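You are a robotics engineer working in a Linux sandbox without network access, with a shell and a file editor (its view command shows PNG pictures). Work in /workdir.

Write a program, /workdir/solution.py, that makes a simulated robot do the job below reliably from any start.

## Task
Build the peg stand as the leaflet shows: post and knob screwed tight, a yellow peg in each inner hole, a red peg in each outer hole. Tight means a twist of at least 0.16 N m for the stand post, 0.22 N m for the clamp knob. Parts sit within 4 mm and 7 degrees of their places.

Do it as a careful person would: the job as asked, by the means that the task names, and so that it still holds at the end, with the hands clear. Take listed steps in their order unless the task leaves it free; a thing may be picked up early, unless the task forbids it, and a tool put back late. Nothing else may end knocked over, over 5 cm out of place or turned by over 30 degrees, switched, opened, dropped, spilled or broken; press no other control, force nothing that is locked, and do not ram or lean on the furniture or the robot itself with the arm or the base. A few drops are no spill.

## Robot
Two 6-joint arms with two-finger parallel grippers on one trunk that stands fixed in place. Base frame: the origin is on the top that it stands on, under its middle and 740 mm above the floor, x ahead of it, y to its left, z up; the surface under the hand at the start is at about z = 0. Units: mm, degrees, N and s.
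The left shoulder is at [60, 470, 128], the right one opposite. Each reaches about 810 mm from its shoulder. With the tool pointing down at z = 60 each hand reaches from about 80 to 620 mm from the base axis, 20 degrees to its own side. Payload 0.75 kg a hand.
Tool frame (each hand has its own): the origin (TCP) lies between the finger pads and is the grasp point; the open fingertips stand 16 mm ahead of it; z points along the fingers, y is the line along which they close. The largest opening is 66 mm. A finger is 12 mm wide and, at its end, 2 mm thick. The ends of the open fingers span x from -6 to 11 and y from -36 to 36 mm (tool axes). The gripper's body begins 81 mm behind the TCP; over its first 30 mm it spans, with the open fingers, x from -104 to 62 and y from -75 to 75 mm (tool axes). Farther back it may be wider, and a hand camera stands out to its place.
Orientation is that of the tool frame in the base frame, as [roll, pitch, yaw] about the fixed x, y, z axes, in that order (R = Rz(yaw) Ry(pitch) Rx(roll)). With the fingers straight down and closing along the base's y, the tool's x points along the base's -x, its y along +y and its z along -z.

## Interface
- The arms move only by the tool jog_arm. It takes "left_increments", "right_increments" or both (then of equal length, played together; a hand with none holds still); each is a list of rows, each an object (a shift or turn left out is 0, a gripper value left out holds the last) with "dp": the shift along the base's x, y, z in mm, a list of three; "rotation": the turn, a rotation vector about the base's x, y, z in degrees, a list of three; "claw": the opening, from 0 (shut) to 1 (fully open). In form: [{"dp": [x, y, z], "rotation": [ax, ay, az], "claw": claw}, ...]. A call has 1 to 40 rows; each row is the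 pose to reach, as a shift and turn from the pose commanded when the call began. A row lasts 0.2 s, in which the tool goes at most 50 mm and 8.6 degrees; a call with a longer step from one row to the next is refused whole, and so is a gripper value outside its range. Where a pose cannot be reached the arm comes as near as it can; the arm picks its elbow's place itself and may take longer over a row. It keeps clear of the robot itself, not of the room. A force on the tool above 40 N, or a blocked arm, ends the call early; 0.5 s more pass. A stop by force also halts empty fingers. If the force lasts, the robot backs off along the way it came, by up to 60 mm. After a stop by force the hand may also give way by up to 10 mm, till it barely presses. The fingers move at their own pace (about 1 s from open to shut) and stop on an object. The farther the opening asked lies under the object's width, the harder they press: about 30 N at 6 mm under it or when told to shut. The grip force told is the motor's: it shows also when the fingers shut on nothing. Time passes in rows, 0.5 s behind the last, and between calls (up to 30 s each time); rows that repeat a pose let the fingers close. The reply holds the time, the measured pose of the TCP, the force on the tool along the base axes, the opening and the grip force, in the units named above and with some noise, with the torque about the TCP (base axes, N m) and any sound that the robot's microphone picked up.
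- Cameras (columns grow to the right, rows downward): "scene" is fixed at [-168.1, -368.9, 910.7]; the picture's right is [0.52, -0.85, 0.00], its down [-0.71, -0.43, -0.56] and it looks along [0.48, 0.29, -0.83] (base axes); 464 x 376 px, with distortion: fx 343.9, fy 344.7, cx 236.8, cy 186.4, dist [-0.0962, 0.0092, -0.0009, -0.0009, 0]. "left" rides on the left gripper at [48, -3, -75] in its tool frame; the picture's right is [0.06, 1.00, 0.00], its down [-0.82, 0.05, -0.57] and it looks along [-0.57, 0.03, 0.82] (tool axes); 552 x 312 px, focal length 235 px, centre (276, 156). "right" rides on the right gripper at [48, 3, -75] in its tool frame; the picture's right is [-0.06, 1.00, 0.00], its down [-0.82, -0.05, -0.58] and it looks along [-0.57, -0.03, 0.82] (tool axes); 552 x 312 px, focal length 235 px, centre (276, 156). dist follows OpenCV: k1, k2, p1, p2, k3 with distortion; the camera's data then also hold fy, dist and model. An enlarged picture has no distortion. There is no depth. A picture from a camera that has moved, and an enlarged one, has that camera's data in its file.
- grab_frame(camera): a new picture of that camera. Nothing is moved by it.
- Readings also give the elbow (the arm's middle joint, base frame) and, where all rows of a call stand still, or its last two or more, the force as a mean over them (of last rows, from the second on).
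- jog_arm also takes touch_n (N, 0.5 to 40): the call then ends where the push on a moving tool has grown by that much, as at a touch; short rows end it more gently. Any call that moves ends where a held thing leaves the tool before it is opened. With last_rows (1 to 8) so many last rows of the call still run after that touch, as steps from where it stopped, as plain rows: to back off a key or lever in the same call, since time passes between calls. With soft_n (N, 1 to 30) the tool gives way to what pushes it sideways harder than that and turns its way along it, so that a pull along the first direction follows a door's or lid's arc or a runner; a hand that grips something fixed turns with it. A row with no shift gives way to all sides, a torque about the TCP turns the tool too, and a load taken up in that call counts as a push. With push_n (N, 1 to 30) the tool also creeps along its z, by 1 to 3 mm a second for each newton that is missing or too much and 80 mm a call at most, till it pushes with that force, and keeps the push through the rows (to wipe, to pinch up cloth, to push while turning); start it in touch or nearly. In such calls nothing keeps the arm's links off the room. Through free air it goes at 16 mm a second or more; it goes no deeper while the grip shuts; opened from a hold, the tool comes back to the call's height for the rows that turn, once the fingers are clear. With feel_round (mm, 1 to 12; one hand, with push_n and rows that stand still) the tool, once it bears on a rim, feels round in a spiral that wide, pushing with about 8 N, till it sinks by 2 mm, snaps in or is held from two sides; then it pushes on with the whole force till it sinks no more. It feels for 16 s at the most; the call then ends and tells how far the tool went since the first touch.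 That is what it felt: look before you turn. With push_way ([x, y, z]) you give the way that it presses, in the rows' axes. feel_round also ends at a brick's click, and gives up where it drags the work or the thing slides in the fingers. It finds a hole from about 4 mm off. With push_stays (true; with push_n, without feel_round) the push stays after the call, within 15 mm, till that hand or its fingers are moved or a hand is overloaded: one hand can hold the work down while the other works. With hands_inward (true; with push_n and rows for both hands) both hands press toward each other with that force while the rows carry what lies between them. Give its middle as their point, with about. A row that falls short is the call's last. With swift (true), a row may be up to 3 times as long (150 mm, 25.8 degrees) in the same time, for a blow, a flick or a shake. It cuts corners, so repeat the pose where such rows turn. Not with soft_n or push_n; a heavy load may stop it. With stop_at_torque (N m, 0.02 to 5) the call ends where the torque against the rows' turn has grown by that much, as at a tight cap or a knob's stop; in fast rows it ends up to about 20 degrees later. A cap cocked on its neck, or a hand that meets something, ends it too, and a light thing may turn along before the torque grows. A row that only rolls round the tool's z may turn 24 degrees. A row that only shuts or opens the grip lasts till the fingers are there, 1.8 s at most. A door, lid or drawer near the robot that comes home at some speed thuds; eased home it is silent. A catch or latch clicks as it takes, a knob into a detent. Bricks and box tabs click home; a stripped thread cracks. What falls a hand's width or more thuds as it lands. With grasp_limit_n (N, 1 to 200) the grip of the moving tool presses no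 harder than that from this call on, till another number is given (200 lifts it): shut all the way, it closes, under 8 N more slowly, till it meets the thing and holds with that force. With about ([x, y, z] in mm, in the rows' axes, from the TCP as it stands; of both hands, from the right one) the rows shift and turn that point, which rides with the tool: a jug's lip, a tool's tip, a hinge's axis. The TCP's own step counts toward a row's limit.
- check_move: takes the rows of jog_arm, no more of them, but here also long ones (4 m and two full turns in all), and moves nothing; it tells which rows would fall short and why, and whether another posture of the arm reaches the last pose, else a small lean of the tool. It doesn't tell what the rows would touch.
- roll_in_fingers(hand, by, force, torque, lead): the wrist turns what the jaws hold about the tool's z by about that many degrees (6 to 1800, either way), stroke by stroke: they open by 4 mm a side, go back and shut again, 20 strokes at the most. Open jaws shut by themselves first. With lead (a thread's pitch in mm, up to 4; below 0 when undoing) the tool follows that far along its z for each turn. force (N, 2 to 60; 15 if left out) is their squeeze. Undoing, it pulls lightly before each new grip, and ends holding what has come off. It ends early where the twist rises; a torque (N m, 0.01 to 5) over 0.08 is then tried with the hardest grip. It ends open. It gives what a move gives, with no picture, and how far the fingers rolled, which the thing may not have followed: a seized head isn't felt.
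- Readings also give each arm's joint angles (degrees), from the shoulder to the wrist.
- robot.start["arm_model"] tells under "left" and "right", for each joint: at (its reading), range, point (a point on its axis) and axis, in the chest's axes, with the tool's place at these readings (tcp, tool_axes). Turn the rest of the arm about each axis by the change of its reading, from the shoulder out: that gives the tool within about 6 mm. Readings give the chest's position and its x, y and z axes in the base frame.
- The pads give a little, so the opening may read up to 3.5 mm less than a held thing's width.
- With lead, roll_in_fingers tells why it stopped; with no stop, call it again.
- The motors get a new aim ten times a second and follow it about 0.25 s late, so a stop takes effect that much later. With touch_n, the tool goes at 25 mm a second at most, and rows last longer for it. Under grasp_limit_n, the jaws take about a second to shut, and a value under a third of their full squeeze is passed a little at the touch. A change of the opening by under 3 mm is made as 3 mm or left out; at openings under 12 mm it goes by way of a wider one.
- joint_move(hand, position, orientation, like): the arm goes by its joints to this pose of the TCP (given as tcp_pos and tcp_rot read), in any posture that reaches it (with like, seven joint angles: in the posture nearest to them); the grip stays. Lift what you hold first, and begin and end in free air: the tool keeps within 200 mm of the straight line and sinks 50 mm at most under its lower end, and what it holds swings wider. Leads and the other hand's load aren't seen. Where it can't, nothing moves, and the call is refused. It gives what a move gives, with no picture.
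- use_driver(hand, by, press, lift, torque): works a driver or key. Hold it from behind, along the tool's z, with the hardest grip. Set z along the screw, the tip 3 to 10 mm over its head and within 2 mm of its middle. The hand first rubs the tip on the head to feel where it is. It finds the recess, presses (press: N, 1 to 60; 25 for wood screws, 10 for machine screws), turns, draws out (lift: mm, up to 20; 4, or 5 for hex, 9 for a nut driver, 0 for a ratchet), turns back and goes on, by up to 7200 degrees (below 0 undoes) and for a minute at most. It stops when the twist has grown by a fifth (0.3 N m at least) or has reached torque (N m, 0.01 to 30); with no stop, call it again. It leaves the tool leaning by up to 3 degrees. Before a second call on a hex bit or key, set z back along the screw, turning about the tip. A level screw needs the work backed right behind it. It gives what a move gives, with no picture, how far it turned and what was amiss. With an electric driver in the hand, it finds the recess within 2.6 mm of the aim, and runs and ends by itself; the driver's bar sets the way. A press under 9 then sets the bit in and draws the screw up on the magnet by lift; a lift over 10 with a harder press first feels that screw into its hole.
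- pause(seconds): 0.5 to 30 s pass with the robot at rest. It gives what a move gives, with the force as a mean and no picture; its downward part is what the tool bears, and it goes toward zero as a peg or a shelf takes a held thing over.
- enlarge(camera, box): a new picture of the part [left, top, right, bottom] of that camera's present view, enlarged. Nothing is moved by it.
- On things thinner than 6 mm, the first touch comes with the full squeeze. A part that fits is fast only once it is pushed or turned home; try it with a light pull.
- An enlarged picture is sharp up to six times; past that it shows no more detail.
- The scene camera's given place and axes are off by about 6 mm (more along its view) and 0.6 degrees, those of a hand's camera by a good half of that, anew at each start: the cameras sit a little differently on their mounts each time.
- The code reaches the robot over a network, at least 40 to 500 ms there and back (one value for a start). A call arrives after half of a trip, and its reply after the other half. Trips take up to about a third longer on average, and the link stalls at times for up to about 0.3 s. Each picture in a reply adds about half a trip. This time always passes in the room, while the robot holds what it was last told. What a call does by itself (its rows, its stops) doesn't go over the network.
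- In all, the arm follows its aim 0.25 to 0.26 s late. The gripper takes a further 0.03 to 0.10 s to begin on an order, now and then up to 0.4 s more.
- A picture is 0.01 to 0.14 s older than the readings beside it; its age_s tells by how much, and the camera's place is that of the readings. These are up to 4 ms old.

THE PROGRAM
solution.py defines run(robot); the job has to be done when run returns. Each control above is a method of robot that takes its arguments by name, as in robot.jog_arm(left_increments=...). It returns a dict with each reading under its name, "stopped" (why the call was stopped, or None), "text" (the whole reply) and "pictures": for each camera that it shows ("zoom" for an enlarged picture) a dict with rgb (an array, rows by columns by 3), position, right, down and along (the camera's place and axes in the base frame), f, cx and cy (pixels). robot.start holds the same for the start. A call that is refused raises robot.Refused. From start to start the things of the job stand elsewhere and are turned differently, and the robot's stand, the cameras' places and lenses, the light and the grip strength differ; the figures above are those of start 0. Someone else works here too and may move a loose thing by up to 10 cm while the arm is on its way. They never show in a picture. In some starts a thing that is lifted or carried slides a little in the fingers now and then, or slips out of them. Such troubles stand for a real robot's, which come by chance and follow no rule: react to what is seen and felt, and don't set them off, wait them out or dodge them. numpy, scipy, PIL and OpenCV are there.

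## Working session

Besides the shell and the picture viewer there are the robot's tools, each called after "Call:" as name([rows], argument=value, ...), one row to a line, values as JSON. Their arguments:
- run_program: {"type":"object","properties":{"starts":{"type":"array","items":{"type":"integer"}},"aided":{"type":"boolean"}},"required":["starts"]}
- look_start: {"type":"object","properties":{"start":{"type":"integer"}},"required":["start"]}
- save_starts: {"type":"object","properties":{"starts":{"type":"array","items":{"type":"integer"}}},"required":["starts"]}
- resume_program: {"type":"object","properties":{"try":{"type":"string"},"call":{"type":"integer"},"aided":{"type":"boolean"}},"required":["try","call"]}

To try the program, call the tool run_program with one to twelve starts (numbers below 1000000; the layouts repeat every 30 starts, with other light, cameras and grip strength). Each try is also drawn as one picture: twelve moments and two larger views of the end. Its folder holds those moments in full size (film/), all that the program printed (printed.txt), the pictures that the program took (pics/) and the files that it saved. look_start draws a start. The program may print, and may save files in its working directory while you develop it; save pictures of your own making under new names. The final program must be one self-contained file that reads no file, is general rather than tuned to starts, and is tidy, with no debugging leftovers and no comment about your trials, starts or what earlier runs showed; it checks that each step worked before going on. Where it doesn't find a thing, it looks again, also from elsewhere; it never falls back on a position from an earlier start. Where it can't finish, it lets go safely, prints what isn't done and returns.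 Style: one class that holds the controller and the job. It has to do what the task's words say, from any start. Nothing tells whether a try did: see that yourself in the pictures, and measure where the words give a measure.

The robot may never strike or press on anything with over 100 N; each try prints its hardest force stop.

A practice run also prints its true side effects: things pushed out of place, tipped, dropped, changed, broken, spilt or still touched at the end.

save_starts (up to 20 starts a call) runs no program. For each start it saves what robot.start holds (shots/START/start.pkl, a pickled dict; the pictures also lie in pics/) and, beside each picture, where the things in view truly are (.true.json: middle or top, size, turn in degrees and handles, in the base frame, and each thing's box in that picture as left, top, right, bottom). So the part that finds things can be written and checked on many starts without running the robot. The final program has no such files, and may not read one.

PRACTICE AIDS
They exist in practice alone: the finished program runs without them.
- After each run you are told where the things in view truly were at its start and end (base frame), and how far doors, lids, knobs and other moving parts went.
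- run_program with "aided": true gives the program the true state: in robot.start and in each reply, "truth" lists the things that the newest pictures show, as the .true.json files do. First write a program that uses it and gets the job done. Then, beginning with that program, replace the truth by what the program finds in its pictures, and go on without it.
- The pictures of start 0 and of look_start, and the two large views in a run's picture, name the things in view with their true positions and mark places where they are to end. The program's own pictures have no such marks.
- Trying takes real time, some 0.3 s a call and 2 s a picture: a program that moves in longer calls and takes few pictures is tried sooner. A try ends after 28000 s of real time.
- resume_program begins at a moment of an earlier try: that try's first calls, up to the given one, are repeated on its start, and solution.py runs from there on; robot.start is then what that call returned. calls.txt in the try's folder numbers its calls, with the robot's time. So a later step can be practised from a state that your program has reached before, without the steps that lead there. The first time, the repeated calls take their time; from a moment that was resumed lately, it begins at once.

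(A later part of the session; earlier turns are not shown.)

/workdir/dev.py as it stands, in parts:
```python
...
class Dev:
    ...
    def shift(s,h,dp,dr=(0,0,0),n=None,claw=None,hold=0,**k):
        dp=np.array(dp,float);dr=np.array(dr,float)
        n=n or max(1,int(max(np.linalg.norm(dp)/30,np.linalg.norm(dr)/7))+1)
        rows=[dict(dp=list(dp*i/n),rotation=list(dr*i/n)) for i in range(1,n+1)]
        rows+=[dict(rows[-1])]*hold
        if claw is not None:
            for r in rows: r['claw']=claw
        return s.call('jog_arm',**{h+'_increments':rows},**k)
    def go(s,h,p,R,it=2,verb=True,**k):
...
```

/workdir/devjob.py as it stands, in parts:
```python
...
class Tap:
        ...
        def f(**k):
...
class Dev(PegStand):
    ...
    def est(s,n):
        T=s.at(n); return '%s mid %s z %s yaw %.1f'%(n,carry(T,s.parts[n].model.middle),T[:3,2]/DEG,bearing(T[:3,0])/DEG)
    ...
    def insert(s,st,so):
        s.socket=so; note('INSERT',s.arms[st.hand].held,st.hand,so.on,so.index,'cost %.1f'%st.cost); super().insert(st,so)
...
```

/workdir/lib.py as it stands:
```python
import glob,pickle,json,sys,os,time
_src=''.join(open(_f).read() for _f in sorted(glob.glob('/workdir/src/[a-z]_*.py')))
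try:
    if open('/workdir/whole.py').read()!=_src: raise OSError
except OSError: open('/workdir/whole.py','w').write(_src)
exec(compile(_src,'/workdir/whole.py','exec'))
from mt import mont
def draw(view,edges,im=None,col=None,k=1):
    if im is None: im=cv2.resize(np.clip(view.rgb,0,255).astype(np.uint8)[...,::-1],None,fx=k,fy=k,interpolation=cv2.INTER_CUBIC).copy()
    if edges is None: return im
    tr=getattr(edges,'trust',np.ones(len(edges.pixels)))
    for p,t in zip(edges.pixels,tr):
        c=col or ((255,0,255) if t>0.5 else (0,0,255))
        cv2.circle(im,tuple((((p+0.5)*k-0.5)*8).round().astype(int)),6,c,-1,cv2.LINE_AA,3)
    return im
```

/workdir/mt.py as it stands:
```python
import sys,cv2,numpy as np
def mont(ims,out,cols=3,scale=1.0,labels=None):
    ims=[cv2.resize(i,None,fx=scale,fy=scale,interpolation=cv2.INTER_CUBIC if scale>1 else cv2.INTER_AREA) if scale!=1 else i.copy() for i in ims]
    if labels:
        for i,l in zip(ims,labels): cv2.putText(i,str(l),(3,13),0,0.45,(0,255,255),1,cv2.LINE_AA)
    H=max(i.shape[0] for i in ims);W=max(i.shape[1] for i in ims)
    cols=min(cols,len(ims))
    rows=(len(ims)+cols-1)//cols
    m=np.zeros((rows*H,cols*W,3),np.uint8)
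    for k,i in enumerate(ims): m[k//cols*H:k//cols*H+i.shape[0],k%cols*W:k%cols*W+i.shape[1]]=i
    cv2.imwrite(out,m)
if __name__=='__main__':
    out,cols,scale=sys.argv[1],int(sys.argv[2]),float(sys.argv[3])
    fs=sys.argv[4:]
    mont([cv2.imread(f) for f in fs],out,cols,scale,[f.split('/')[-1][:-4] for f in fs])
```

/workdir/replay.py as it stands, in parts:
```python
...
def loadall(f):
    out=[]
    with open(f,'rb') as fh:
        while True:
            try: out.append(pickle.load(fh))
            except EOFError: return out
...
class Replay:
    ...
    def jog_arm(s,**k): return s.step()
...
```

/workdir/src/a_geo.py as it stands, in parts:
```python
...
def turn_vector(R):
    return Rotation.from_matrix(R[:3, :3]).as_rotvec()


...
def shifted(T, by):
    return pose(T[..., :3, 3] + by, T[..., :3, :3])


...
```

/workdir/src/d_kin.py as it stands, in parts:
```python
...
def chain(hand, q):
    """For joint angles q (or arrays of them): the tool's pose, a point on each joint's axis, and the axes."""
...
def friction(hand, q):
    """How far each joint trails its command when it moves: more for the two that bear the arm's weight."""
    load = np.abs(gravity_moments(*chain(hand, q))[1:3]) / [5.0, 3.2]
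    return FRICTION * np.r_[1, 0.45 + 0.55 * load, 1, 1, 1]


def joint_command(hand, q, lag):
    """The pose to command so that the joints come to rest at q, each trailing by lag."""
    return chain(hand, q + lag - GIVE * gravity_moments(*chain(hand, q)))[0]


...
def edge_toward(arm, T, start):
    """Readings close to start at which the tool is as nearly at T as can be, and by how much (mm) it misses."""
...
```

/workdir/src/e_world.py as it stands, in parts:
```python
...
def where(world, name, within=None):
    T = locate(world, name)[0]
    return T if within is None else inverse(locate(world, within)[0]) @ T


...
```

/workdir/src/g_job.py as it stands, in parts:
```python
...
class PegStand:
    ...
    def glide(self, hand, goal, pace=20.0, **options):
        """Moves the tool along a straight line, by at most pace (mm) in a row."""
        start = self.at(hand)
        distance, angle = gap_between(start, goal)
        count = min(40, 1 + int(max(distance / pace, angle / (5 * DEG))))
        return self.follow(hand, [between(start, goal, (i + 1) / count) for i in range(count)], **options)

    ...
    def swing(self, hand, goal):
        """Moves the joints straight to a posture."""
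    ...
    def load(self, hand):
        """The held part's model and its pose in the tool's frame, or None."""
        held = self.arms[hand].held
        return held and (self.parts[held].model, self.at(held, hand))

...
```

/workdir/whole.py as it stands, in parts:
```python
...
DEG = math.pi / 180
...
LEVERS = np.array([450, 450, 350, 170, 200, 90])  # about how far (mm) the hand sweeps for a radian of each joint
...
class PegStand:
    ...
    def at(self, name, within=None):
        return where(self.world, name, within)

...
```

```bash
cd /workdir && python - <<'E'
import pickle,numpy as np
np.set_printoptions(precision=2,linewidth=200,suppress=True,floatmode='fixed',sign=' ')
o=pickle.load(open('runs/028_start60/out.pkl','rb'))
for a,b in zip(o,o[1:]):
    if b[0] in('creep','back','zero') or b[0].startswith('six'): print('%-6s'%b[0],b[1]-a[1],b[2][:3,3]-a[2][:3,3])
E
```

```text
zero   [ 0.00  0.00  0.00  0.00  0.00  0.00] [ 0.00  0.00  0.00]
zero   [ 0.00  0.00  0.00  0.00  0.00  0.00] [ 0.00  0.00  0.00]
zero   [ 0.00  0.00  0.00  0.00  0.00  0.00] [ 0.00  0.00  0.00]
zero   [ 0.00  0.00  0.00  0.00  0.00  0.00] [ 0.00  0.00  0.00]
zero   [ 0.00  0.00  0.00  0.00  0.00  0.00] [ 0.00  0.00  0.00]
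zero   [ 0.00  0.00  0.00  0.00  0.00  0.00] [ 0.00  0.00  0.00]
zero   [ 0.00  0.00  0.00  0.00  0.00  0.00] [ 0.00  0.00  0.00]
zero   [ 0.00  0.00  0.00  0.00  0.00  0.00] [ 0.00  0.00  0.00]
six1   [ 0.06  0.03  0.01  0.81 -0.66 -0.31] [ 0.70 -1.50  1.80]
six-1  [-0.02 -0.02 -0.01 -0.82  0.76  0.32] [-0.70  1.80 -2.20]
six1   [ 0.01  0.01 -0.01  0.82 -0.69 -0.32] [ 0.80 -1.80  2.20]
six-1  [ 0.03 -0.01  0.01 -0.73  0.79  0.23] [-0.90  2.10 -2.60]
six1   [-0.01  0.00 -0.00  0.73 -0.89 -0.23] [ 0.60 -2.00  2.90]
six-1  [-0.03 -0.01  0.01 -0.82  0.83  0.31] [-0.50  1.80 -2.60]
six1   [ 0.22  0.00 -0.02  1.01 -0.73 -0.50] [-0.30 -0.80  2.50]
six-1  [-0.09  0.01 -0.00 -0.81  0.69  0.31] [-0.20  1.40 -2.30]
six1   [ 0.01 -0.00  0.04  0.71 -0.77 -0.21] [ 0.40 -1.90  2.20]
six1p  [ 0.02 -0.00 -0.00  0.06  0.00 -0.02] [ 0.00  0.00  0.00]
six-1  [-0.05 -0.00 -0.00 -0.86  0.69  0.32] [-0.60  1.70 -2.20]
six-1p [-0.03  0.01 -0.01  0.02  0.00 -0.02] [ 0.30 -0.20  0.00]
six1   [ 0.03 -0.00 -0.03  0.69 -0.62 -0.19] [ 0.60 -1.50  2.30]
six1p  [ 0.00  0.02  0.01  0.00 -0.07  0.00] [ 0.00  0.00  0.00]
six-1  [-0.04 -0.03  0.02 -0.73  0.85  0.22] [-0.50  1.50 -2.80]
six-1p [ 0.00  0.00  0.00  0.00  0.00  0.00] [ 0.00  0.00  0.00]
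six1   [ 0.02  0.00  0.01  0.72 -0.80 -0.23] [ 0.50 -1.80  2.50]
six1p  [ 0.01  0.02  0.01  0.07 -0.07 -0.01] [ 0.10 -0.10  0.00]
six-1  [-0.06 -0.03 -0.02 -0.77  0.77  0.22] [-0.50  1.60 -2.00]
six-1p [ 0.00  0.00  0.00  0.00  0.00  0.00] [ 0.00  0.00  0.00]
six1   [ 0.07 -0.01  0.00  0.79 -0.69 -0.28] [ 0.40 -1.60  2.30]
six1p  [ 0.03  0.02  0.00  0.06 -0.07 -0.03] [-0.10  0.20  0.00]
six-1  [-0.08  0.02 -0.01 -0.88  0.76  0.33] [-0.30  1.70 -2.60]
six-1p [-0.02 -0.00  0.00  0.02 -0.00 -0.02] [ 0.10 -0.10  0.00]
creep  [ 0.00  0.00  0.00  0.00  0.00  0.00] [ 0.00  0.00  0.00]
creep  [ 0.00  0.00  0.00  0.00  0.00  0.00] [ 0.00  0.00  0.00]
creep  [ 0.00  0.00  0.00  0.00  0.00  0.00] [ 0.00  0.00  0.00]
creep  [ 0.00  0.00  0.00  0.00  0.00  0.00] [ 0.00  0.00  0.00]
creep  [ 0.01  0.02  0.00  0.10 -0.07 -0.02] [ 0.10  0.00  0.00]
creep  [-0.01 -0.01  0.01 -0.00 -0.00  0.00] [ 0.00 -0.10  0.00]
creep  [ 0.00  0.00  0.00  0.00  0.00  0.00] [ 0.00  0.00  0.00]
creep  [ 0.00  0.00  0.00  0.00  0.00  0.00] [ 0.00  0.00  0.00]
creep  [-0.00 -0.00 -0.02  0.12 -0.03  0.01] [ 0.20 -0.20  0.20]
creep  [ 0.02  0.00 -0.03  0.18  0.01 -0.02] [ 0.30 -0.10  0.20]
creep  [ 0.00 -0.00  0.00 -0.02  0.00  0.02] [ 0.00  0.00  0.00]
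creep  [-0.00  0.02 -0.00  0.02 -0.20 -0.02] [-0.10 -0.10  0.50]
creep  [ 0.00  0.00  0.00  0.00  0.00  0.00] [ 0.00  0.00  0.00]
creep  [ 0.00 -0.01  0.01  0.08 -0.10  0.01] [ 0.00 -0.30  0.30]
back   [ 0.00  0.00  0.00  0.00  0.00  0.00] [ 0.00  0.00  0.00]
back   [ 0.00  0.00  0.00  0.00  0.00  0.00] [ 0.00  0.00  0.00]
back   [-0.01 -0.00  0.01 -0.00 -0.01  0.00] [ 0.00 -0.10 -0.10]
back   [ 0.00  0.00  0.00  0.00  0.00  0.00] [ 0.00  0.00  0.00]
back   [ 0.00  0.00  0.00  0.00  0.00  0.00] [ 0.00  0.00  0.00]
back   [ 0.00 -0.01  0.01 -0.20  0.04 -0.02] [-0.40  0.40  0.00]
back   [ 0.00  0.00 -0.00 -0.03 -0.00  0.01] [ 0.00  0.00  0.00]
back   [ 0.00  0.00  0.00  0.00  0.00  0.00] [ 0.00  0.00  0.00]
back   [-0.01  0.00 -0.00 -0.05  0.10 -0.02] [ 0.00  0.20 -0.30]
back   [ 0.00  0.00  0.00  0.00  0.00  0.00] [ 0.00  0.00  0.00]
back   [ 0.00 -0.03  0.02 -0.12  0.10 -0.01] [-0.30  0.10 -0.20]
back   [-0.02 -0.00  0.00 -0.06  0.00  0.02] [ 0.00  0.00  0.00]
back   [-0.06  0.01  0.00 -0.11  0.10  0.09] [ 0.30 -0.10 -0.40]
back   [ 0.00  0.00  0.00  0.00  0.00  0.00] [ 0.00  0.00  0.00]
```

```bash
cd /workdir && cat > solution.py <<'E'
import sys; sys.path.insert(0,'/workdir')
from lib import *
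class J(PegStand):
    exact=False
    def read(s,r):
        keep={h:a.touching for h,a in s.arms.items()}
        if s.exact:
            for a in s.arms.values(): a.touching=True
        super().read(r)
        for h,a in s.arms.items(): a.touching=keep[h]
        return r
    def cmd(s,h,c,rows,hold=0):
        a=s.arms[h]; start=joint_command(h,a.q,a.lag); R=[]
        for i in range(rows+hold):
            T=joint_command(h,a.q,a.lag+min(1,(i+1)/rows)*c)
            R.append({"dp":(T[:3,3]-start[:3,3]).tolist(),"rotation":(turn_vector(T@inverse(start))/DEG).tolist()})
        a.lag=a.lag+c; s.read(s.robot.jog_arm(**{h+'_increments':R}))
    def fine(s,h,goal,share,rows):
        a=s.arms[h]; q,_=edge_toward(a,goal,a.q); d=q-a.q; sg=np.sign(d)
        lag=sg*np.maximum(a.lag*sg,share*a.drag)
        s.cmd(h,np.where(np.abs(d)*LEVERS>0.25,d+lag-a.lag,0),rows)
def run(robot):
    j=J(robot); h='right'; a=j.arms[h]; out=[]; rng=np.random.default_rng(1)
    for k,q in enumerate(([50,5,80,20,70,20],[20,0,100,0,-45,0],[45,10,105,0,-45,0])):
        j.exact=False; j.swing(h,np.array(q)*DEG); T0=j.at(h)
        if k==1: continue
        j.exact=True; j.cmd(h,-2*DEG*np.ones(6),3)
        for sg,n,st in ((1,26,.08),(-1,26,.08),(1,8,.3),(-1,8,.3)):
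            for i in range(n):
                j.cmd(h,sg*st*DEG*np.ones(6),1); out.append((q[0],'stair',sg*st,a.q/DEG,a.lag/DEG,a.drag/DEG))
        for name,share,rows in (('now',0,0),('c75',.75,1),('c85',.85,3)):
            for i in range(6):
                j.exact=False; j.glide(h,shifted(T0,rng.uniform(-15,15,3))); j.glide(h,T0,5); j.exact=share>0
                goal=shifted(T0,rng.uniform(-2,2,3))
                for it in range(4):
                    q0=a.q.copy(); qg=edge_toward(a,goal,a.q)[0]
                    j.fine(h,goal,share,rows) if rows else j.glide(h,goal)
                    out.append((q[0],name,it,j.at(h)[:3,3]-goal[:3,3],(qg-q0)/DEG,(a.q-qg)/DEG,a.lag/DEG))
        pickle.dump(out,open('out.pkl','wb'))
E
```

```text
(no output)
```

Call:
run_program(starts=[60,61], aided=true)

```text
start 60: the program crashed; ended at 216 s after 179 calls; force stops 0; side effects: none; picture: runs/030_start60/film.png
truly, at the start (base frame, mm): weighted foot middle [201.0, -35.0, 28.0], turned 25.0 degrees; arm hub middle [485.0, -194.0, 25.0], turned 166.0 degrees; peg arm middle [205.0, 163.0, 10.0], turned -53.0 degrees; yellow hanging peg middle [211.0, -197.0, 46.0], turned -96.0 degrees; red hanging peg middle [200.0, -296.0, 46.0], turned -96.0 degrees; peg arm middle [311.0, 236.0, 27.0], turned -96.0 degrees; yellow hanging peg middle [270.0, -254.0, 46.0], turned -96.0 degrees; red hanging peg middle [206.0, -246.0, 46.0], turned -96.0 degrees; peg arm middle [370.0, 230.0, 27.0], turned -96.0 degrees; yellow hanging peg middle [259.0, -353.0, 46.0], turned -96.0 degrees; red hanging peg middle [276.0, -204.0, 46.0], turned -96.0 degrees; peg arm middle [431.0, 296.0, 17.0], turned 85.0 degrees; yellow hanging peg middle [194.0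, -346.0, 46.0], turned -96.0 degrees; red hanging peg middle [265.0, -303.0, 46.0], turned -96.0 degrees; stand post middle [412.0, -165.0, 22.0], turned -158.0 degrees; clamp knob middle [381.0, -296.0, 18.0], turned -96.0 degrees
truly, at the end (base frame, mm): weighted foot middle [201.0, -35.0, 28.0], turned 25.0 degrees; arm hub middle [485.0, -194.0, 25.0], turned 166.0 degrees; peg arm middle [205.0, 163.0, 10.0], turned -53.0 degrees; yellow hanging peg middle [211.0, -197.0, 46.0], turned -96.0 degrees; red hanging peg middle [200.0, -296.0, 46.0], turned -96.0 degrees; peg arm middle [311.0, 236.0, 27.0], turned -96.0 degrees; yellow hanging peg middle [270.0, -254.0, 46.0], turned -96.0 degrees; red hanging peg middle [206.0, -246.0, 46.0], turned -96.0 degrees; peg arm middle [370.0, 230.0, 27.0], turned -96.0 degrees; yellow hanging peg middle [259.0, -353.0, 46.0], turned -96.0 degrees; red hanging peg middle [276.0, -204.0, 46.0], turned -96.0 degrees; peg arm middle [431.0, 296.0, 17.0], turned 85.0 degrees; yellow hanging peg middle [194.0, -346.0, 46.0], turned -96.0 degrees; red hanging peg middle [265.0, -303.0, 46.0], turned -96.0 degrees; stand post middle [412.0, -165.0, 22.0], turned -158.0 degrees; clamp knob middle [381.0, -296.0, 18.0], turned -96.0 degrees
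Traceback (most recent call last):
  File "solution.py", line 25, in run
    j.exact=False; j.swing(h,np.array(q)*DEG); T0=j.at(h)
                   ~~~~~~~^^^^^^^^^^^^^^^^^^^
  File "/workdir/whole.py", line 1182, in swing
    reply = self.robot.joint_move(
Refused: it found no way there; nothing moved

start 61: the program ran to its end; ended at 410 s after 359 calls; force stops 0; side effects: none; picture: runs/030_start61/film.png
truly, at the start (base frame, mm): weighted foot middle [199.0, -18.0, 28.0], turned -123.0 degrees; arm hub middle [455.0, -13.0, 25.0], turned -59.0 degrees; peg arm middle [273.0, 253.0, 27.0], turned -100.0 degrees; yellow hanging peg middle [208.0, -184.0, 46.0], turned -100.0 degrees; red hanging peg middle [191.0, -282.0, 46.0], turned -100.0 degrees; peg arm middle [332.0, 243.0, 27.0], turned -100.0 degrees; yellow hanging peg middle [264.0, -244.0, 46.0], turned -100.0 degrees; red hanging peg middle [199.0, -233.0, 46.0], turned -100.0 degrees; peg arm middle [391.0, 233.0, 27.0], turned -100.0 degrees; yellow hanging peg middle [247.0, -343.0, 46.0], turned -100.0 degrees; red hanging peg middle [272.0, -195.0, 46.0], turned -100.0 degrees; peg arm middle [508.0, 306.0, 14.0], turned 30.0 degrees; yellow hanging peg middle [183.0, -332.0, 46.0], turned -100.0 degrees; red hanging peg middle [255.0, -293.0, 46.0], turned -100.0 degrees; stand post middle [498.0, -140.0, 19.0], turned 92.0 degrees; clamp knob middle [372.0, -293.0, 18.0], turned -100.0 degrees
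truly, at the end (base frame, mm): weighted foot middle [199.0, -18.0, 28.0], turned -123.0 degrees; arm hub middle [455.0, -13.0, 25.0], turned -59.0 degrees; peg arm middle [273.0, 253.0, 27.0], turned -100.0 degrees; yellow hanging peg middle [208.0, -184.0, 46.0], turned -100.0 degrees; red hanging peg middle [191.0, -282.0, 46.0], turned -100.0 degrees; peg arm middle [332.0, 243.0, 27.0], turned -100.0 degrees; yellow hanging peg middle [264.0, -244.0, 46.0], turned -100.0 degrees; red hanging peg middle [199.0, -233.0, 46.0], turned -100.0 degrees; peg arm middle [391.0, 233.0, 27.0], turned -100.0 degrees; yellow hanging peg middle [247.0, -343.0, 46.0], turned -100.0 degrees; red hanging peg middle [272.0, -195.0, 46.0], turned -100.0 degrees; peg arm middle [508.0, 306.0, 14.0], turned 30.0 degrees; yellow hanging peg middle [183.0, -332.0, 46.0], turned -100.0 degrees; red hanging peg middle [255.0, -293.0, 46.0], turned -100.0 degrees; stand post middle [498.0, -140.0, 19.0], turned 92.0 degrees; clamp knob middle [372.0, -293.0, 18.0], turned -100.0 degrees
```

```bash
cd /workdir && tail -3 runs/030_start60/calls.txt | cut -c1-250; python - <<'E'
import pickle,numpy as np,cv2
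np.set_printoptions(precision=2,linewidth=200,suppress=True,floatmode='fixed',sign=' ')
ims=[]
for r in (60,61):
    o=pickle.load(open(f'runs/030_start{r}/out.pkl','rb'))
    for p in (50,45):
        S=[x for x in o if x[0]==p and x[1]=='stair']
        if not S: continue
        for name in ('now','c75','c85'):
            print(r,p,name,'xy rms by iteration',np.array([np.sqrt(np.mean([x[3][:2]@x[3][:2] for x in o if x[:3]==(p,name,it)])) for it in range(4)]),'z',np.array([np.sqrt(np.mean([x[3][2]**2 for x in o if x[:3]==(p,name,it)])) for it in range(4)]))
        L=np.array([x[4] for x in S]); D=S[0][5]; print('drag',D)
        row=[]
        for j in range(6):
            im=np.full((200,220,3),255,np.uint8)
            for v in (0,D[j],-D[j]): cv2.line(im,(0,int(100-v*110)),(220,int(100-v*110)),(200,200,200))
            cv2.polylines(im,[np.c_[5+3*np.arange(len(L)),100-110*L[:,j]].astype(np.int32)],False,(200,0,0)); im[:,-1]=0; im[-1]=0; row.append(im)
        ims.append(np.hstack(row))
cv2.imwrite('v/m.png',np.vstack(ims))
E
```

```text
176 212.8 s jog_arm
177 214.3 s jog_arm
178 215.9 s jog_arm
60 50 now xy rms by iteration [ 2.17  1.99  1.71  1.54] z [ 1.34  1.46  1.26  1.15]
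60 50 c75 xy rms by iteration [ 2.02  2.10  1.53  1.37] z [ 2.46  1.59  1.39  1.28]
60 50 c85 xy rms by iteration [ 1.37  1.05  1.36  1.04] z [ 1.49  1.46  1.39  1.22]
drag [ 0.36  0.60  0.52  0.18  0.12  0.36]
61 50 now xy rms by iteration [ 1.09  1.04  1.05  1.22] z [ 1.85  1.76  1.82  1.68]
61 50 c75 xy rms by iteration [ 0.50  0.67  0.52  0.89] z [ 1.00  0.45  0.88  0.36]
61 50 c85 xy rms by iteration [ 1.28  1.29  1.00  1.12] z [ 1.51  1.01  0.98  1.33]
drag [ 0.36  0.60  0.52  0.18  0.12  0.36]
61 45 now xy rms by iteration [ 0.83  0.91  0.75  0.81] z [ 0.87  0.40  0.65  0.83]
61 45 c75 xy rms by iteration [ 1.11  1.22  1.31  0.81] z [ 1.13  1.57  1.07  0.94]
61 45 c85 xy rms by iteration [ 1.11  1.48  1.38  1.10] z [ 1.87  0.95  2.19  1.04]
drag [ 0.36  0.63  0.52  0.18  0.12  0.36]
```

View /workdir/v/m.png

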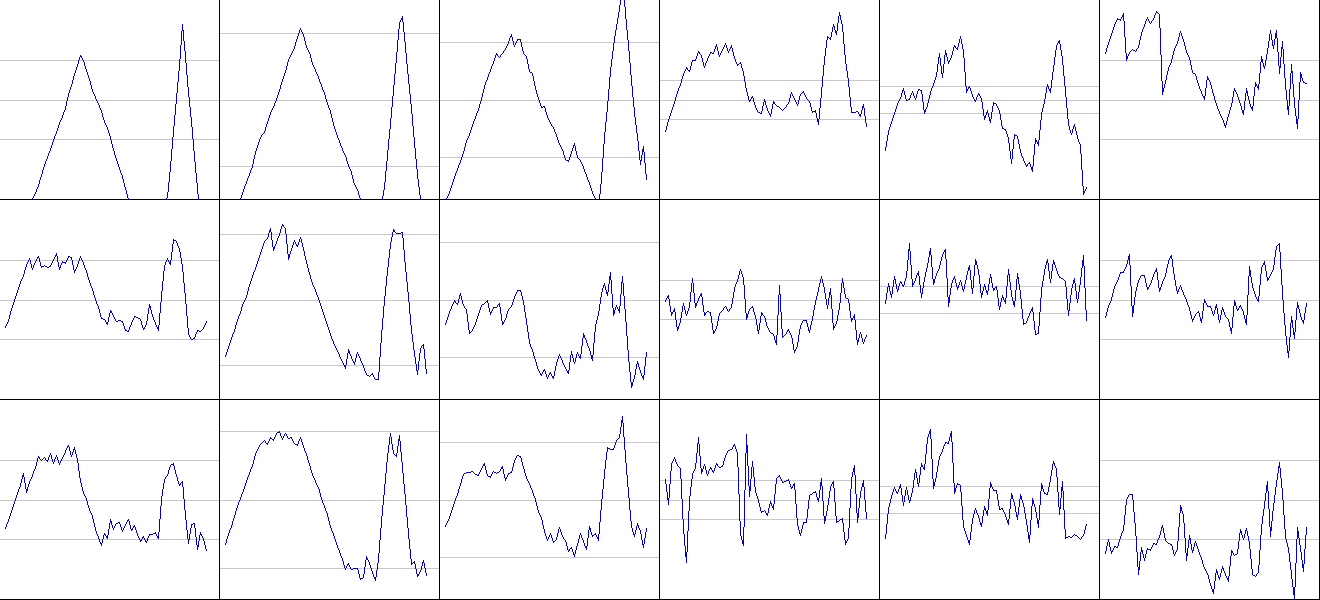

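```bash
cd /workdir && export OMP_NUM_THREADS=1 && python - <<'E'
from lib import *
np.set_printoptions(precision=2,linewidth=200,suppress=True,floatmode='fixed',sign=' ')
for r,p,rng_ in ((61,50,range(12,26)),(61,45,range(12,26)),(60,50,range(52,68))):
    o=pickle.load(open(f'runs/030_start{r}/out.pkl','rb'))
    S=[x for x in o if x[0]==p and x[1]=='stair']
    print(r,p)
    for i in rng_:
        A,B=(chain('right',S[k][3]*DEG)[0] for k in (i-1,i)); C=chain('right',(S[i-1][3]+S[i][2])*DEG)[0]
        print(S[i][3]-S[i-1][3],'cart miss',B[:3,3]-C[:3,3],turn_vector(B@inverse(C))/DEG)
E
```

```text
61 50
[ 0.18 -0.01  0.00  0.02  0.31  0.02] cart miss [-1.13 -0.18  0.82] [-0.09 -0.05  0.22]
[ 0.06 -0.00  0.06  0.28 -0.08  0.08] cart miss [-0.13  0.48  1.27] [ 0.33 -0.01 -0.04]
[ 0.10  0.05  0.05  0.04 -0.05  0.21] cart miss [ 0.25  0.30  0.61] [ 0.13 -0.07 -0.13]
[ 0.07 -0.01  0.22  0.09 -0.07  0.03] cart miss [ 0.03 -0.16  0.10] [ 0.08 -0.08 -0.02]
[ 0.02  0.29  0.01  0.28  0.40 -0.00] cart miss [-0.33  0.01 -1.54] [-0.22  0.38  0.14]
[ 0.02  0.00  0.08  0.03 -0.01  0.02] cart miss [ 0.61 -0.36  0.71] [ 0.08 -0.18 -0.04]
[ 0.22  0.01  0.04 -0.06  0.02  0.29] cart miss [-0.58  0.41  0.81] [ 0.05 -0.09 -0.07]
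[ 0.01 -0.01  0.28  0.06 -0.03 -0.00] cart miss [ 0.34 -0.65 -0.46] [-0.02 -0.05 -0.04]
[ 0.10  0.11  0.03  0.04  0.02  0.02] cart miss [ 0.24  0.28  0.07] [ 0.02 -0.11  0.05]
[ 0.02  0.36 -0.02  0.13  0.60 -0.05] cart miss [-0.25 -0.54 -2.39] [-0.50  0.40  0.23]
[ 0.09 -0.01  0.06  0.04 -0.12  0.02] cart miss [ 0.37  0.26  1.15] [ 0.21 -0.25 -0.01]
[ 0.22  0.00 -0.00 -0.09  0.00  0.28] cart miss [-0.39  0.44  1.13] [ 0.08 -0.17 -0.07]
[ 0.01  0.13  0.02  0.01  0.20  0.22] cart miss [ 0.56 -0.49 -0.24] [-0.12  0.08 -0.15]
[ 0.00  0.00  0.08 -0.02  0.01  0.01] cart miss [ 0.81 -0.53  0.64] [ 0.05 -0.20 -0.06]
61 45
[ 0.11  0.05  0.02  0.40 -0.12 -0.17] cart miss [ 0.07 -0.58  1.49] [ 0.26 -0.17 -0.19]
[ 0.06  0.05  0.03  0.01  0.13  0.20] cart miss [ 0.01 -0.04  0.52] [ 0.04  0.01  0.05]
[ 0.11  0.12  0.19  0.18 -0.20 -0.02] cart miss [-0.29 -0.15 -0.31] [ 0.09 -0.10 -0.04]
[ 0.00  0.02  0.10  0.00 -0.01  0.09] cart miss [ 0.12 -0.64  0.71] [ 0.04 -0.13 -0.04]
[ 0.17  0.11  0.03  0.13  0.62  0.02] cart miss [ 0.06  1.17 -1.62] [-0.37  0.36  0.05]
[ 0.00  0.01  0.09 -0.00 -0.04  0.09] cart miss [ 0.06 -0.71  0.97] [ 0.08 -0.17 -0.04]
[ 0.16  0.06  0.07  0.11 -0.08  0.01] cart miss [-0.70  0.33  0.79] [ 0.11 -0.16  0.04]
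[ 0.02  0.15  0.03  0.07  0.02 -0.02] cart miss [ 0.55 -0.20 -0.07] [-0.05 -0.11 -0.09]
[ 0.02  0.03  0.21 -0.01  0.00  0.22] cart miss [-0.03 -0.55 -0.36] [ 0.03  0.04  0.03]
[ 0.03  0.12  0.02  0.02  0.08  0.11] cart miss [ 0.43 -0.09  0.05] [-0.00 -0.02 -0.02]
[ 0.18  0.07  0.07  0.07 -0.02  0.09] cart miss [-0.80  0.58  0.49] [ 0.08 -0.09  0.10]
[ 0.00  0.13 -0.02  0.04  0.64  0.18] cart miss [ 1.16  0.24 -1.49] [-0.31  0.40 -0.02]
[ 0.18  0.10  0.03  0.16 -0.01  0.02] cart miss [-0.55  0.60  0.46] [ 0.10 -0.07  0.04]
[ 0.28 -0.00  0.08  0.82  0.10 -0.31] cart miss [-0.32 -0.10  0.67] [ 0.24  0.18 -0.25]
60 50
[ 0.01  0.02 -0.02  0.00  0.01  0.00] cart miss [ 3.35 -1.48  4.63] [ 0.41 -0.96 -0.16]
[ 0.03  0.04 -0.07 -0.00  0.18  0.41] cart miss [ 2.91 -1.59  4.57] [ 0.35 -0.66 -0.43]
[-0.00  0.01  0.02  0.09  0.15  0.14] cart miss [ 2.80 -1.69  4.39] [ 0.38 -0.72 -0.23]
[ 0.01  0.01 -0.02  0.33  0.37  0.11] cart miss [ 1.65 -1.52  4.47] [ 0.39 -0.45 -0.10]
[-0.02  0.00  0.07  0.17  0.08  0.46] cart miss [ 2.79 -1.56  4.22] [ 0.47 -0.51 -0.54]
[-0.00  0.00  0.12  0.39  0.09  0.14] cart miss [ 2.06 -1.14  4.07] [ 0.55 -0.47 -0.22]
[ 0.01 -0.01  0.15  0.10  0.25  0.69] cart miss [ 2.25 -2.09  3.44] [ 0.26 -0.29 -0.66]
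[-0.08  0.24 -0.03  0.43  0.47  0.00] cart miss [ 2.22 -1.43  2.58] [ 0.23 -0.21 -0.05]
[-0.01 -0.01  0.06  0.00 -0.01  0.10] cart miss [-3.42  1.39 -4.87] [-0.44  1.05  0.07]
[ 0.02 -0.01 -0.01 -0.11 -0.00 -0.03] cart miss [-3.27  1.44 -4.58] [-0.49  0.86  0.22]
[-0.04 -0.04  0.02 -0.02 -0.21 -0.76] cart miss [-2.66  1.63 -4.06] [-0.32  0.41  0.71]
[ 0.02  0.01 -0.01 -0.30 -0.38  0.06] cart miss [-1.83  1.84 -4.43] [-0.35  0.55 -0.01]
[-0.01 -0.01 -0.08 -0.31 -0.18 -0.08] cart miss [-2.01  1.39 -4.05] [-0.44  0.53  0.14]
[ 0.00  0.00 -0.04 -0.26 -0.23 -0.80] cart miss [-2.13  1.61 -4.27] [-0.47  0.19  0.75]
[ 0.02 -0.04 -0.47 -0.41  0.15 -0.21] cart miss [-2.23  1.30 -1.78] [-0.45  0.32  0.37]
[-0.03 -0.00 -0.00 -0.10 -0.36 -0.30] cart miss [-2.05  1.99 -4.20] [-0.25  0.52  0.28]
```

```bash
cd /workdir && export OMP_NUM_THREADS=1 && cat > t17.py <<'E'
from replay import *
np.set_printoptions(precision=2,linewidth=200,suppress=True,floatmode='fixed',sign=' ')
# friction factor per start, hand and joint from consecutive free moves with a reversal
for r in sorted(glob.glob('runs/027_*')):
    L=loadall(r+'/leads.pkl')
    for h in HANDS:
        M=[l for l in L if l[1]==h]; est=[[] for _ in range(6)]
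        for n,_,(q0,lag,touch,drag),path,push,q1,stop,held in M:
            if touch or push is not None or stop: continue
            P=np.vstack([q0,path]); d=P[-1]-P[max(0,len(P)-5)]; f=friction(h,q1)
            for j in range(6):
                if abs(q1[j]-q0[j])>1*DEG and abs(d[j])>.3*DEG and abs(abs(lag[j])-drag[j])<1e-9 and lag[j]*d[j]<0:
                    est[j].append(1+np.sign(d[j])*(path[-1][j]-q1[j])/(f[j]+drag[j]))
        print(r[-2:],h[0],np.array([np.median(e) if e else np.nan for e in est]),np.array([np.std(e) if e else np.nan for e in est]),[len(e) for e in est])
E
python t17.py
```

```text
60 l [ 0.58  1.34  0.27  0.88  0.15  0.49] [ 0.24  0.51  0.00  0.71  0.02  0.28] [4, 2, 1, 4, 3, 2]
60 r [ 0.23  1.14  2.09  1.42  1.68  1.86] [ 0.00  0.33  0.00  0.66  1.86  0.00] [1, 2, 1, 2, 3, 1]
61 l [ 0.73  1.21  0.95  0.63  1.20  0.74] [ 0.02  0.18  0.26  0.29  0.90  0.38] [2, 4, 6, 4, 6, 4]
61 r [ 0.82  1.02  0.75  0.42 -0.05  0.34] [ 0.25  0.04  0.38  0.61  1.23  0.05] [5, 2, 5, 8, 7, 3]
64 l [ 1.07  0.84  1.21  0.54  1.70  1.02] [ 0.36  0.22  0.36  1.78  1.36  0.65] [8, 4, 2, 6, 7, 7]
64 r [ 0.98  0.93  0.85  1.34  1.83  0.54] [ 0.17  0.13  0.30  0.97  0.99  0.30] [9, 4, 8, 4, 8, 3]
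68 l [ 0.82  1.22  1.30  0.72  1.24  0.67] [ 0.14  0.24  0.11  0.57  1.23  0.31] [4, 2, 2, 3, 6, 2]
68 r [ 0.44  0.38  0.37  1.57  3.66  0.79] [ 0.31  0.26  0.00  0.54  0.00  0.87] [2, 2, 1, 3, 1, 2]
72 l [ 0.68  0.68  1.05  0.24  0.70  0.95] [ 0.33  0.24  0.56  1.05  1.74  0.27] [5, 5, 7, 11, 11, 5]
72 r [ 0.90  1.03  1.11  0.40  0.36  0.54] [ 0.09  0.04  0.00  0.96  1.07  0.00] [2, 2, 2, 3, 5, 1]
73 l [ 0.82  1.21  1.30  1.08  1.33  0.85] [ 0.14  0.00  0.43  0.20  0.60  0.33] [3, 1, 3, 2, 3, 5]
73 r [ 1.14  1.03  1.18  0.88  2.69  0.93] [ 0.00  0.00  0.00  0.41  1.22  0.00] [1, 1, 1, 3, 2, 1]
77 l [ 0.69  1.09  1.00  0.93  0.99  0.57] [ 0.04  0.14  0.15  0.62  0.41  0.30] [5, 6, 6, 6, 7, 7]
77 r [ 0.84  1.10  1.42  0.23  1.66  0.25] [ 0.35  0.12  0.11  0.75  1.81  0.12] [3, 3, 3, 7, 5, 5]
82 l [ 0.83  0.97  0.61  0.92  0.56  0.96] [ 0.15  0.12  0.30  0.24  1.12  0.42] [4, 6, 6, 3, 8, 5]
82 r [ 0.41  0.78  1.68  0.92  0.34  0.38] [ 0.29  0.00  0.00  0.57  0.80  0.66] [2, 1, 1, 2, 3, 2]
```

View /workdir/runs/030_start60/film.png

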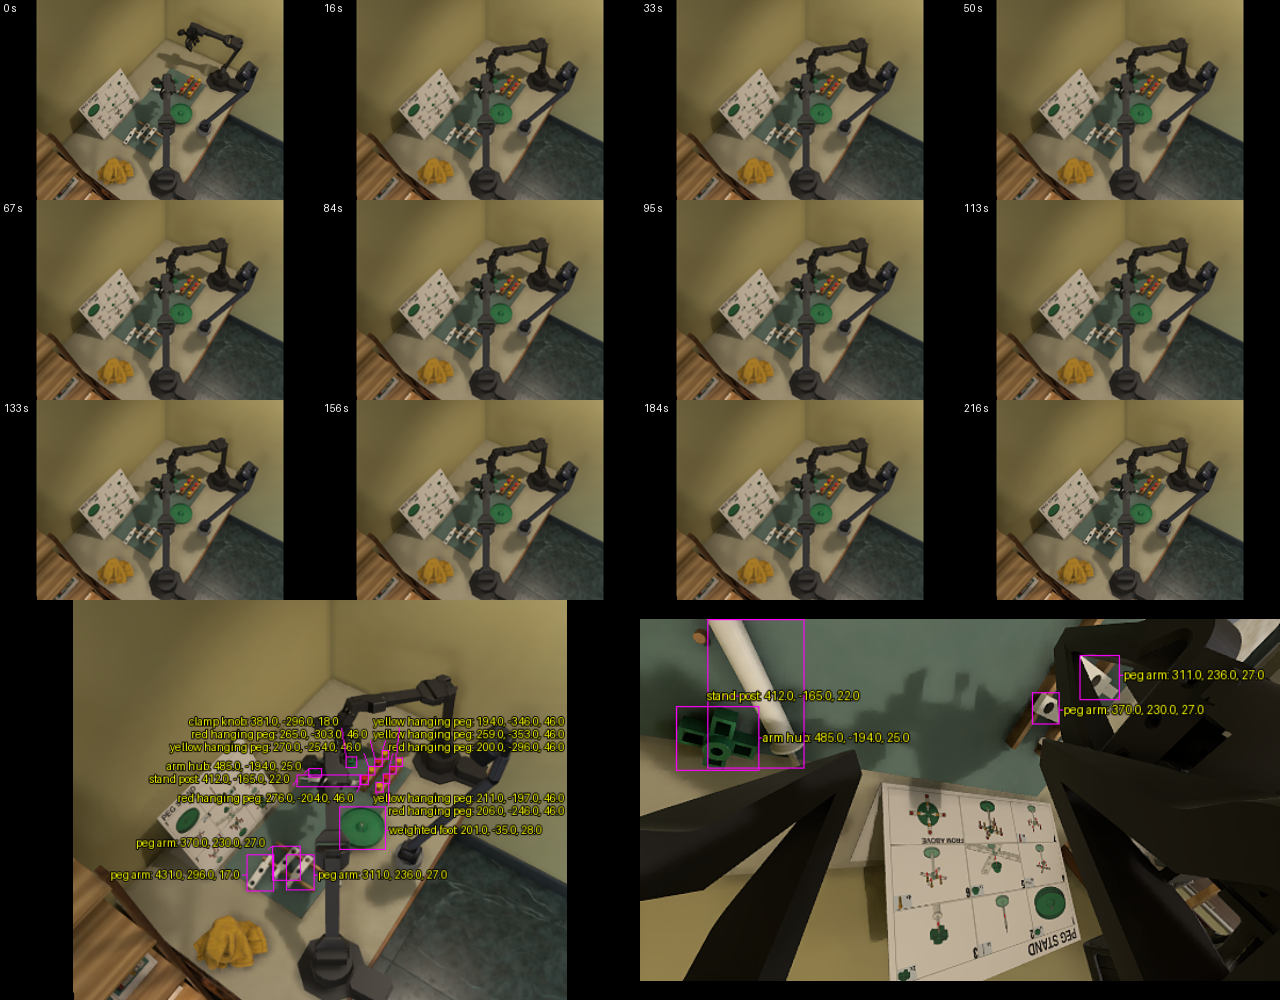

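```bash
cd /workdir && cat > solution.py <<'E'
import sys; sys.path.insert(0,'/workdir')
from lib import *
class J(PegStand):
    exact=False
    def read(s,r):
        keep={h:a.touching for h,a in s.arms.items()}
        if s.exact:
            for a in s.arms.values(): a.touching=True
        super().read(r)
        for h,a in s.arms.items(): a.touching=keep[h]
        return r
    def cmd(s,h,cs):
        a=s.arms[h]; start=joint_command(h,a.q,a.lag); R=[]
        for c in cs:
            T=joint_command(h,a.q,c-a.q)
            R.append({"dp":(T[:3,3]-start[:3,3]).tolist(),"rotation":(turn_vector(T@inverse(start))/DEG).tolist()})
        a.lag=c-a.q; s.read(s.robot.jog_arm(**{h+'_increments':R}))
    def runup(s,h,goal,it):
        a=s.arms[h]; q=edge_toward(a,goal,a.q)[0]; d=q-edge_toward(a,shifted(goal,8*Z),q)[0]
        if it==0: s.sg=np.where(d>0,1,-1); s.c=q+s.sg*a.drag
        else: s.c=s.c+(q-a.q)*(1 if it==1 else .7)
        b=s.sg*np.maximum(np.abs(d),.6*DEG); back=s.c-b-2*s.sg*a.drag; c0=a.q+a.lag
        s.cmd(h,[(c0+back)/2,back,back]+[s.c-b*k for k in (1,.7,.4,.15,0)])
    def dither(s,h,goal,it):
        a=s.arms[h]; q=edge_toward(a,goal,a.q)[0]
        s.c=q if it==0 else s.c+(q-a.q)*(1 if it==1 else .7)
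        s.cmd(h,[s.c+(-1)**i*k*(a.drag+.1*DEG)*[1,1,-1,1,1,1] for i,k in enumerate(np.r_[np.linspace(2.6,.8,12),0])])
    def wrist(s,h,goal,it):
        a=s.arms[h]
        if it==0: return s.runup(h,goal,0)
        T,p,ax=chain(h,a.q); Jm=np.cross(ax,T[:3,3]-p).T[:2,3:5]; e=(goal-s.at(h))[:2,3]
        d=np.zeros(6); d[3:5]=np.linalg.solve(Jm.T@Jm+40**2*np.eye(2),Jm.T@e)
        w=np.array([0,0,0,1,1,0]); b=s.sg*.6*DEG*w
        if it==1: s.c=np.where(w,s.c,a.q+.3*a.lag)
        s.c=s.c+d*(1 if it<3 else .7); back=s.c-b-2*s.sg*a.drag*w; c0=a.q+a.lag
        s.cmd(h,[(c0+back)/2,back,back]+[s.c-b*k for k in (1,.7,.4,.15,0)])
    def now(s,h,goal,it): s.glide(h,goal)
def run(robot):
    j=J(robot); h='right'; a=j.arms[h]; out=[]; rng=np.random.default_rng(1)
    q=j.arms['left'].q.copy(); q[1]-=10*DEG; j.swing('left',q); j.swing('left',np.array([10,-23,99,0,100,0])*DEG)
    for k,q in enumerate(([50,5,80,20,70,20],[20,0,100,0,-45,0],[45,10,105,40,-45,0])):
        j.exact=False; j.swing(h,np.array(q)*DEG); T1=j.at(h)
        if k==1: continue
        for name in ('runup','dither','wrist'):
            for i in range(6):
                T0=shifted(T1,rng.uniform(-20,20,3))
                j.exact=False; j.glide(h,T0,8); j.exact=True
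                goal=shifted(T0,rng.uniform(-2,2,3))
                for it in range(5):
                    if it==4: goal=shifted(j.at(h),-6*Z)
                    q0=a.q.copy(); qg=edge_toward(a,goal,a.q)[0]
                    if it<4: getattr(j,name)(h,goal,it)
                    elif name=='runup': j.cmd(h,[a.q+a.lag+(qg-q0)*x for x in (.25,.5,.75,1)])
                    else: j.glide(h,goal,1.6)
                    out.append((q[0],name,it,j.at(h)[:3,3]-goal[:3,3],(qg-q0)/DEG,(a.q-qg)/DEG,a.lag/DEG))
        pickle.dump(out,open('out.pkl','wb'))
E
cat > t18.py <<'E'
import pickle,numpy as np,sys,glob
np.set_printoptions(precision=2,linewidth=200,suppress=True,floatmode='fixed')
for f in sorted(glob.glob(f'runs/{sys.argv[1]}_*/out.pkl')):
    o=pickle.load(open(f,'rb'))
    for p,name in dict.fromkeys(x[:2] for x in o):
        its=sorted({x[2] for x in o if x[:2]==(p,name)}); g=lambda it:[x for x in o if x[:3]==(p,name,it)]
        print(f[-10:-8],p,'%-7s'%name,'xy',np.array([np.sqrt(np.mean([x[3][:2]@x[3][:2] for x in g(it)])) for it in its]),'z',np.array([np.sqrt(np.mean([x[3][2]**2 for x in g(it)])) for it in its]),'q',np.sqrt(np.mean([x[5]**2 for x in g(2)+g(3)],0)))
E
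```

```text
(no output)
```

Call:
run_program(starts=[60,61], aided=true)

```text
start 60: the program ran to its end; ended at 556 s after 224 calls; force stops 0; side effects: none; picture: runs/031_start60/film.png
truly, at the start (base frame, mm): weighted foot middle [201.0, -35.0, 28.0], turned 25.0 degrees; arm hub middle [485.0, -194.0, 25.0], turned 166.0 degrees; peg arm middle [205.0, 163.0, 10.0], turned -53.0 degrees; yellow hanging peg middle [211.0, -197.0, 46.0], turned -96.0 degrees; red hanging peg middle [200.0, -296.0, 46.0], turned -96.0 degrees; peg arm middle [311.0, 236.0, 27.0], turned -96.0 degrees; yellow hanging peg middle [270.0, -254.0, 46.0], turned -96.0 degrees; red hanging peg middle [206.0, -246.0, 46.0], turned -96.0 degrees; peg arm middle [370.0, 230.0, 27.0], turned -96.0 degrees; yellow hanging peg middle [259.0, -353.0, 46.0], turned -96.0 degrees; red hanging peg middle [276.0, -204.0, 46.0], turned -96.0 degrees; peg arm middle [431.0, 296.0, 17.0], turned 85.0 degrees; yellow hanging peg middle [194.0, -346.0, 46.0], turned -96.0 degrees; red hanging peg middle [265.0, -303.0, 46.0], turned -96.0 degrees; stand post middle [412.0, -165.0, 22.0], turned -158.0 degrees; clamp knob middle [381.0, -296.0, 18.0], turned -96.0 degrees
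truly, at the end (base frame, mm): weighted foot middle [201.0, -35.0, 28.0], turned 25.0 degrees; arm hub middle [485.0, -194.0, 25.0], turned 166.0 degrees; peg arm middle [205.0, 163.0, 10.0], turned -53.0 degrees; yellow hanging peg middle [211.0, -197.0, 46.0], turned -96.0 degrees; red hanging peg middle [200.0, -296.0, 46.0], turned -96.0 degrees; peg arm middle [311.0, 236.0, 27.0], turned -96.0 degrees; yellow hanging peg middle [270.0, -254.0, 46.0], turned -96.0 degrees; red hanging peg middle [206.0, -246.0, 46.0], turned -96.0 degrees; peg arm middle [370.0, 230.0, 27.0], turned -96.0 degrees; yellow hanging peg middle [259.0, -353.0, 46.0], turned -96.0 degrees; red hanging peg middle [276.0, -204.0, 46.0], turned -96.0 degrees; peg arm middle [431.0, 296.0, 17.0], turned 85.0 degrees; yellow hanging peg middle [194.0, -346.0, 46.0], turned -96.0 degrees; red hanging peg middle [265.0, -303.0, 46.0], turned -96.0 degrees; stand post middle [412.0, -165.0, 22.0], turned -158.0 degrees; clamp knob middle [381.0, -296.0, 18.0], turned -96.0 degrees

start 61: the program ran to its end; ended at 530 s after 224 calls; force stops 0; side effects: none; picture: runs/031_start61/film.png
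truly, at the start (base frame, mm): weighted foot middle [199.0, -18.0, 28.0], turned -123.0 degrees; arm hub middle [455.0, -13.0, 25.0], turned -59.0 degrees; peg arm middle [273.0, 253.0, 27.0], turned -100.0 degrees; yellow hanging peg middle [208.0, -184.0, 46.0], turned -100.0 degrees; red hanging peg middle [191.0, -282.0, 46.0], turned -100.0 degrees; peg arm middle [332.0, 243.0, 27.0], turned -100.0 degrees; yellow hanging peg middle [264.0, -244.0, 46.0], turned -100.0 degrees; red hanging peg middle [199.0, -233.0, 46.0], turned -100.0 degrees; peg arm middle [391.0, 233.0, 27.0], turned -100.0 degrees; yellow hanging peg middle [247.0, -343.0, 46.0], turned -100.0 degrees; red hanging peg middle [272.0, -195.0, 46.0], turned -100.0 degrees; peg arm middle [508.0, 306.0, 14.0], turned 30.0 degrees; yellow hanging peg middle [183.0, -332.0, 46.0], turned -100.0 degrees; red hanging peg middle [255.0, -293.0, 46.0], turned -100.0 degrees; stand post middle [498.0, -140.0, 19.0], turned 92.0 degrees; clamp knob middle [372.0, -293.0, 18.0], turned -100.0 degrees
truly, at the end (base frame, mm): weighted foot middle [199.0, -18.0, 28.0], turned -123.0 degrees; arm hub middle [455.0, -13.0, 25.0], turned -59.0 degrees; peg arm middle [273.0, 253.0, 27.0], turned -100.0 degrees; yellow hanging peg middle [208.0, -184.0, 46.0], turned -100.0 degrees; red hanging peg middle [191.0, -282.0, 46.0], turned -100.0 degrees; peg arm middle [332.0, 243.0, 27.0], turned -100.0 degrees; yellow hanging peg middle [264.0, -244.0, 46.0], turned -100.0 degrees; red hanging peg middle [199.0, -233.0, 46.0], turned -100.0 degrees; peg arm middle [391.0, 233.0, 27.0], turned -100.0 degrees; yellow hanging peg middle [247.0, -343.0, 46.0], turned -100.0 degrees; red hanging peg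 middle [272.0, -195.0, 46.0], turned -100.0 degrees; peg arm middle [508.0, 306.0, 14.0], turned 30.0 degrees; yellow hanging peg middle [183.0, -332.0, 46.0], turned -100.0 degrees; red hanging peg middle [255.0, -293.0, 46.0], turned -100.0 degrees; stand post middle [498.0, -140.0, 19.0], turned 92.0 degrees; clamp knob middle [372.0, -293.0, 18.0], turned -100.0 degrees
```

```bash
cd /workdir && python t18.py 031
```

```text
60 50 runup   xy [1.16 0.55 0.98 0.71 0.56] z [1.07 0.74 0.30 0.33 0.63] q [0.08 0.18 0.29 0.28 0.20 0.25]
60 50 dither  xy [1.52 1.65 1.34 0.70 1.05] z [1.52 1.65 1.45 1.54 1.09] q [0.06 0.14 0.26 0.15 0.16 0.13]
60 50 wrist   xy [0.78 1.32 0.61 1.07 1.04] z [1.18 1.79 1.77 1.72 1.06] q [0.09 0.18 0.26 0.34 0.38 0.25]
60 45 runup   xy [1.22 0.96 0.86 1.35 0.80] z [0.41 0.79 0.25 0.39 0.34] q [0.12 0.10 0.14 0.53 0.26 0.50]
60 45 dither  xy [1.22 1.47 1.88 0.91 0.67] z [0.61 1.20 1.29 1.42 0.84] q [0.11 0.11 0.22 0.20 0.25 0.17]
60 45 wrist   xy [0.73 2.14 0.66 0.56 0.95] z [0.37 1.14 0.63 1.01 0.72] q [0.19 0.13 0.14 0.62 0.54 0.51]
61 50 runup   xy [1.58 1.05 0.55 1.05 0.93] z [0.86 0.56 0.39 0.39 1.08] q [0.09 0.05 0.16 0.29 0.22 0.33]
61 50 dither  xy [1.42 1.39 1.30 1.06 1.07] z [1.09 1.62 2.05 1.58 0.97] q [0.11 0.11 0.28 0.19 0.23 0.20]
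61 50 wrist   xy [1.11 1.31 1.15 0.80 0.79] z [1.12 1.57 2.02 1.82 1.02] q [0.15 0.15 0.38 0.42 0.36 0.33]
61 45 runup   xy [1.44 0.53 0.83 0.89 1.03] z [1.28 0.64 0.44 0.37 0.74] q [0.08 0.13 0.17 0.18 0.23 0.17]
61 45 dither  xy [0.87 1.83 1.51 0.92 1.02] z [1.51 1.93 1.17 1.81 1.15] q [0.11 0.17 0.24 0.21 0.18 0.17]
61 45 wrist   xy [0.97 0.64 0.59 0.74 0.93] z [0.98 1.91 2.13 2.29 1.33] q [0.13 0.12 0.20 0.49 0.25 0.86]
```

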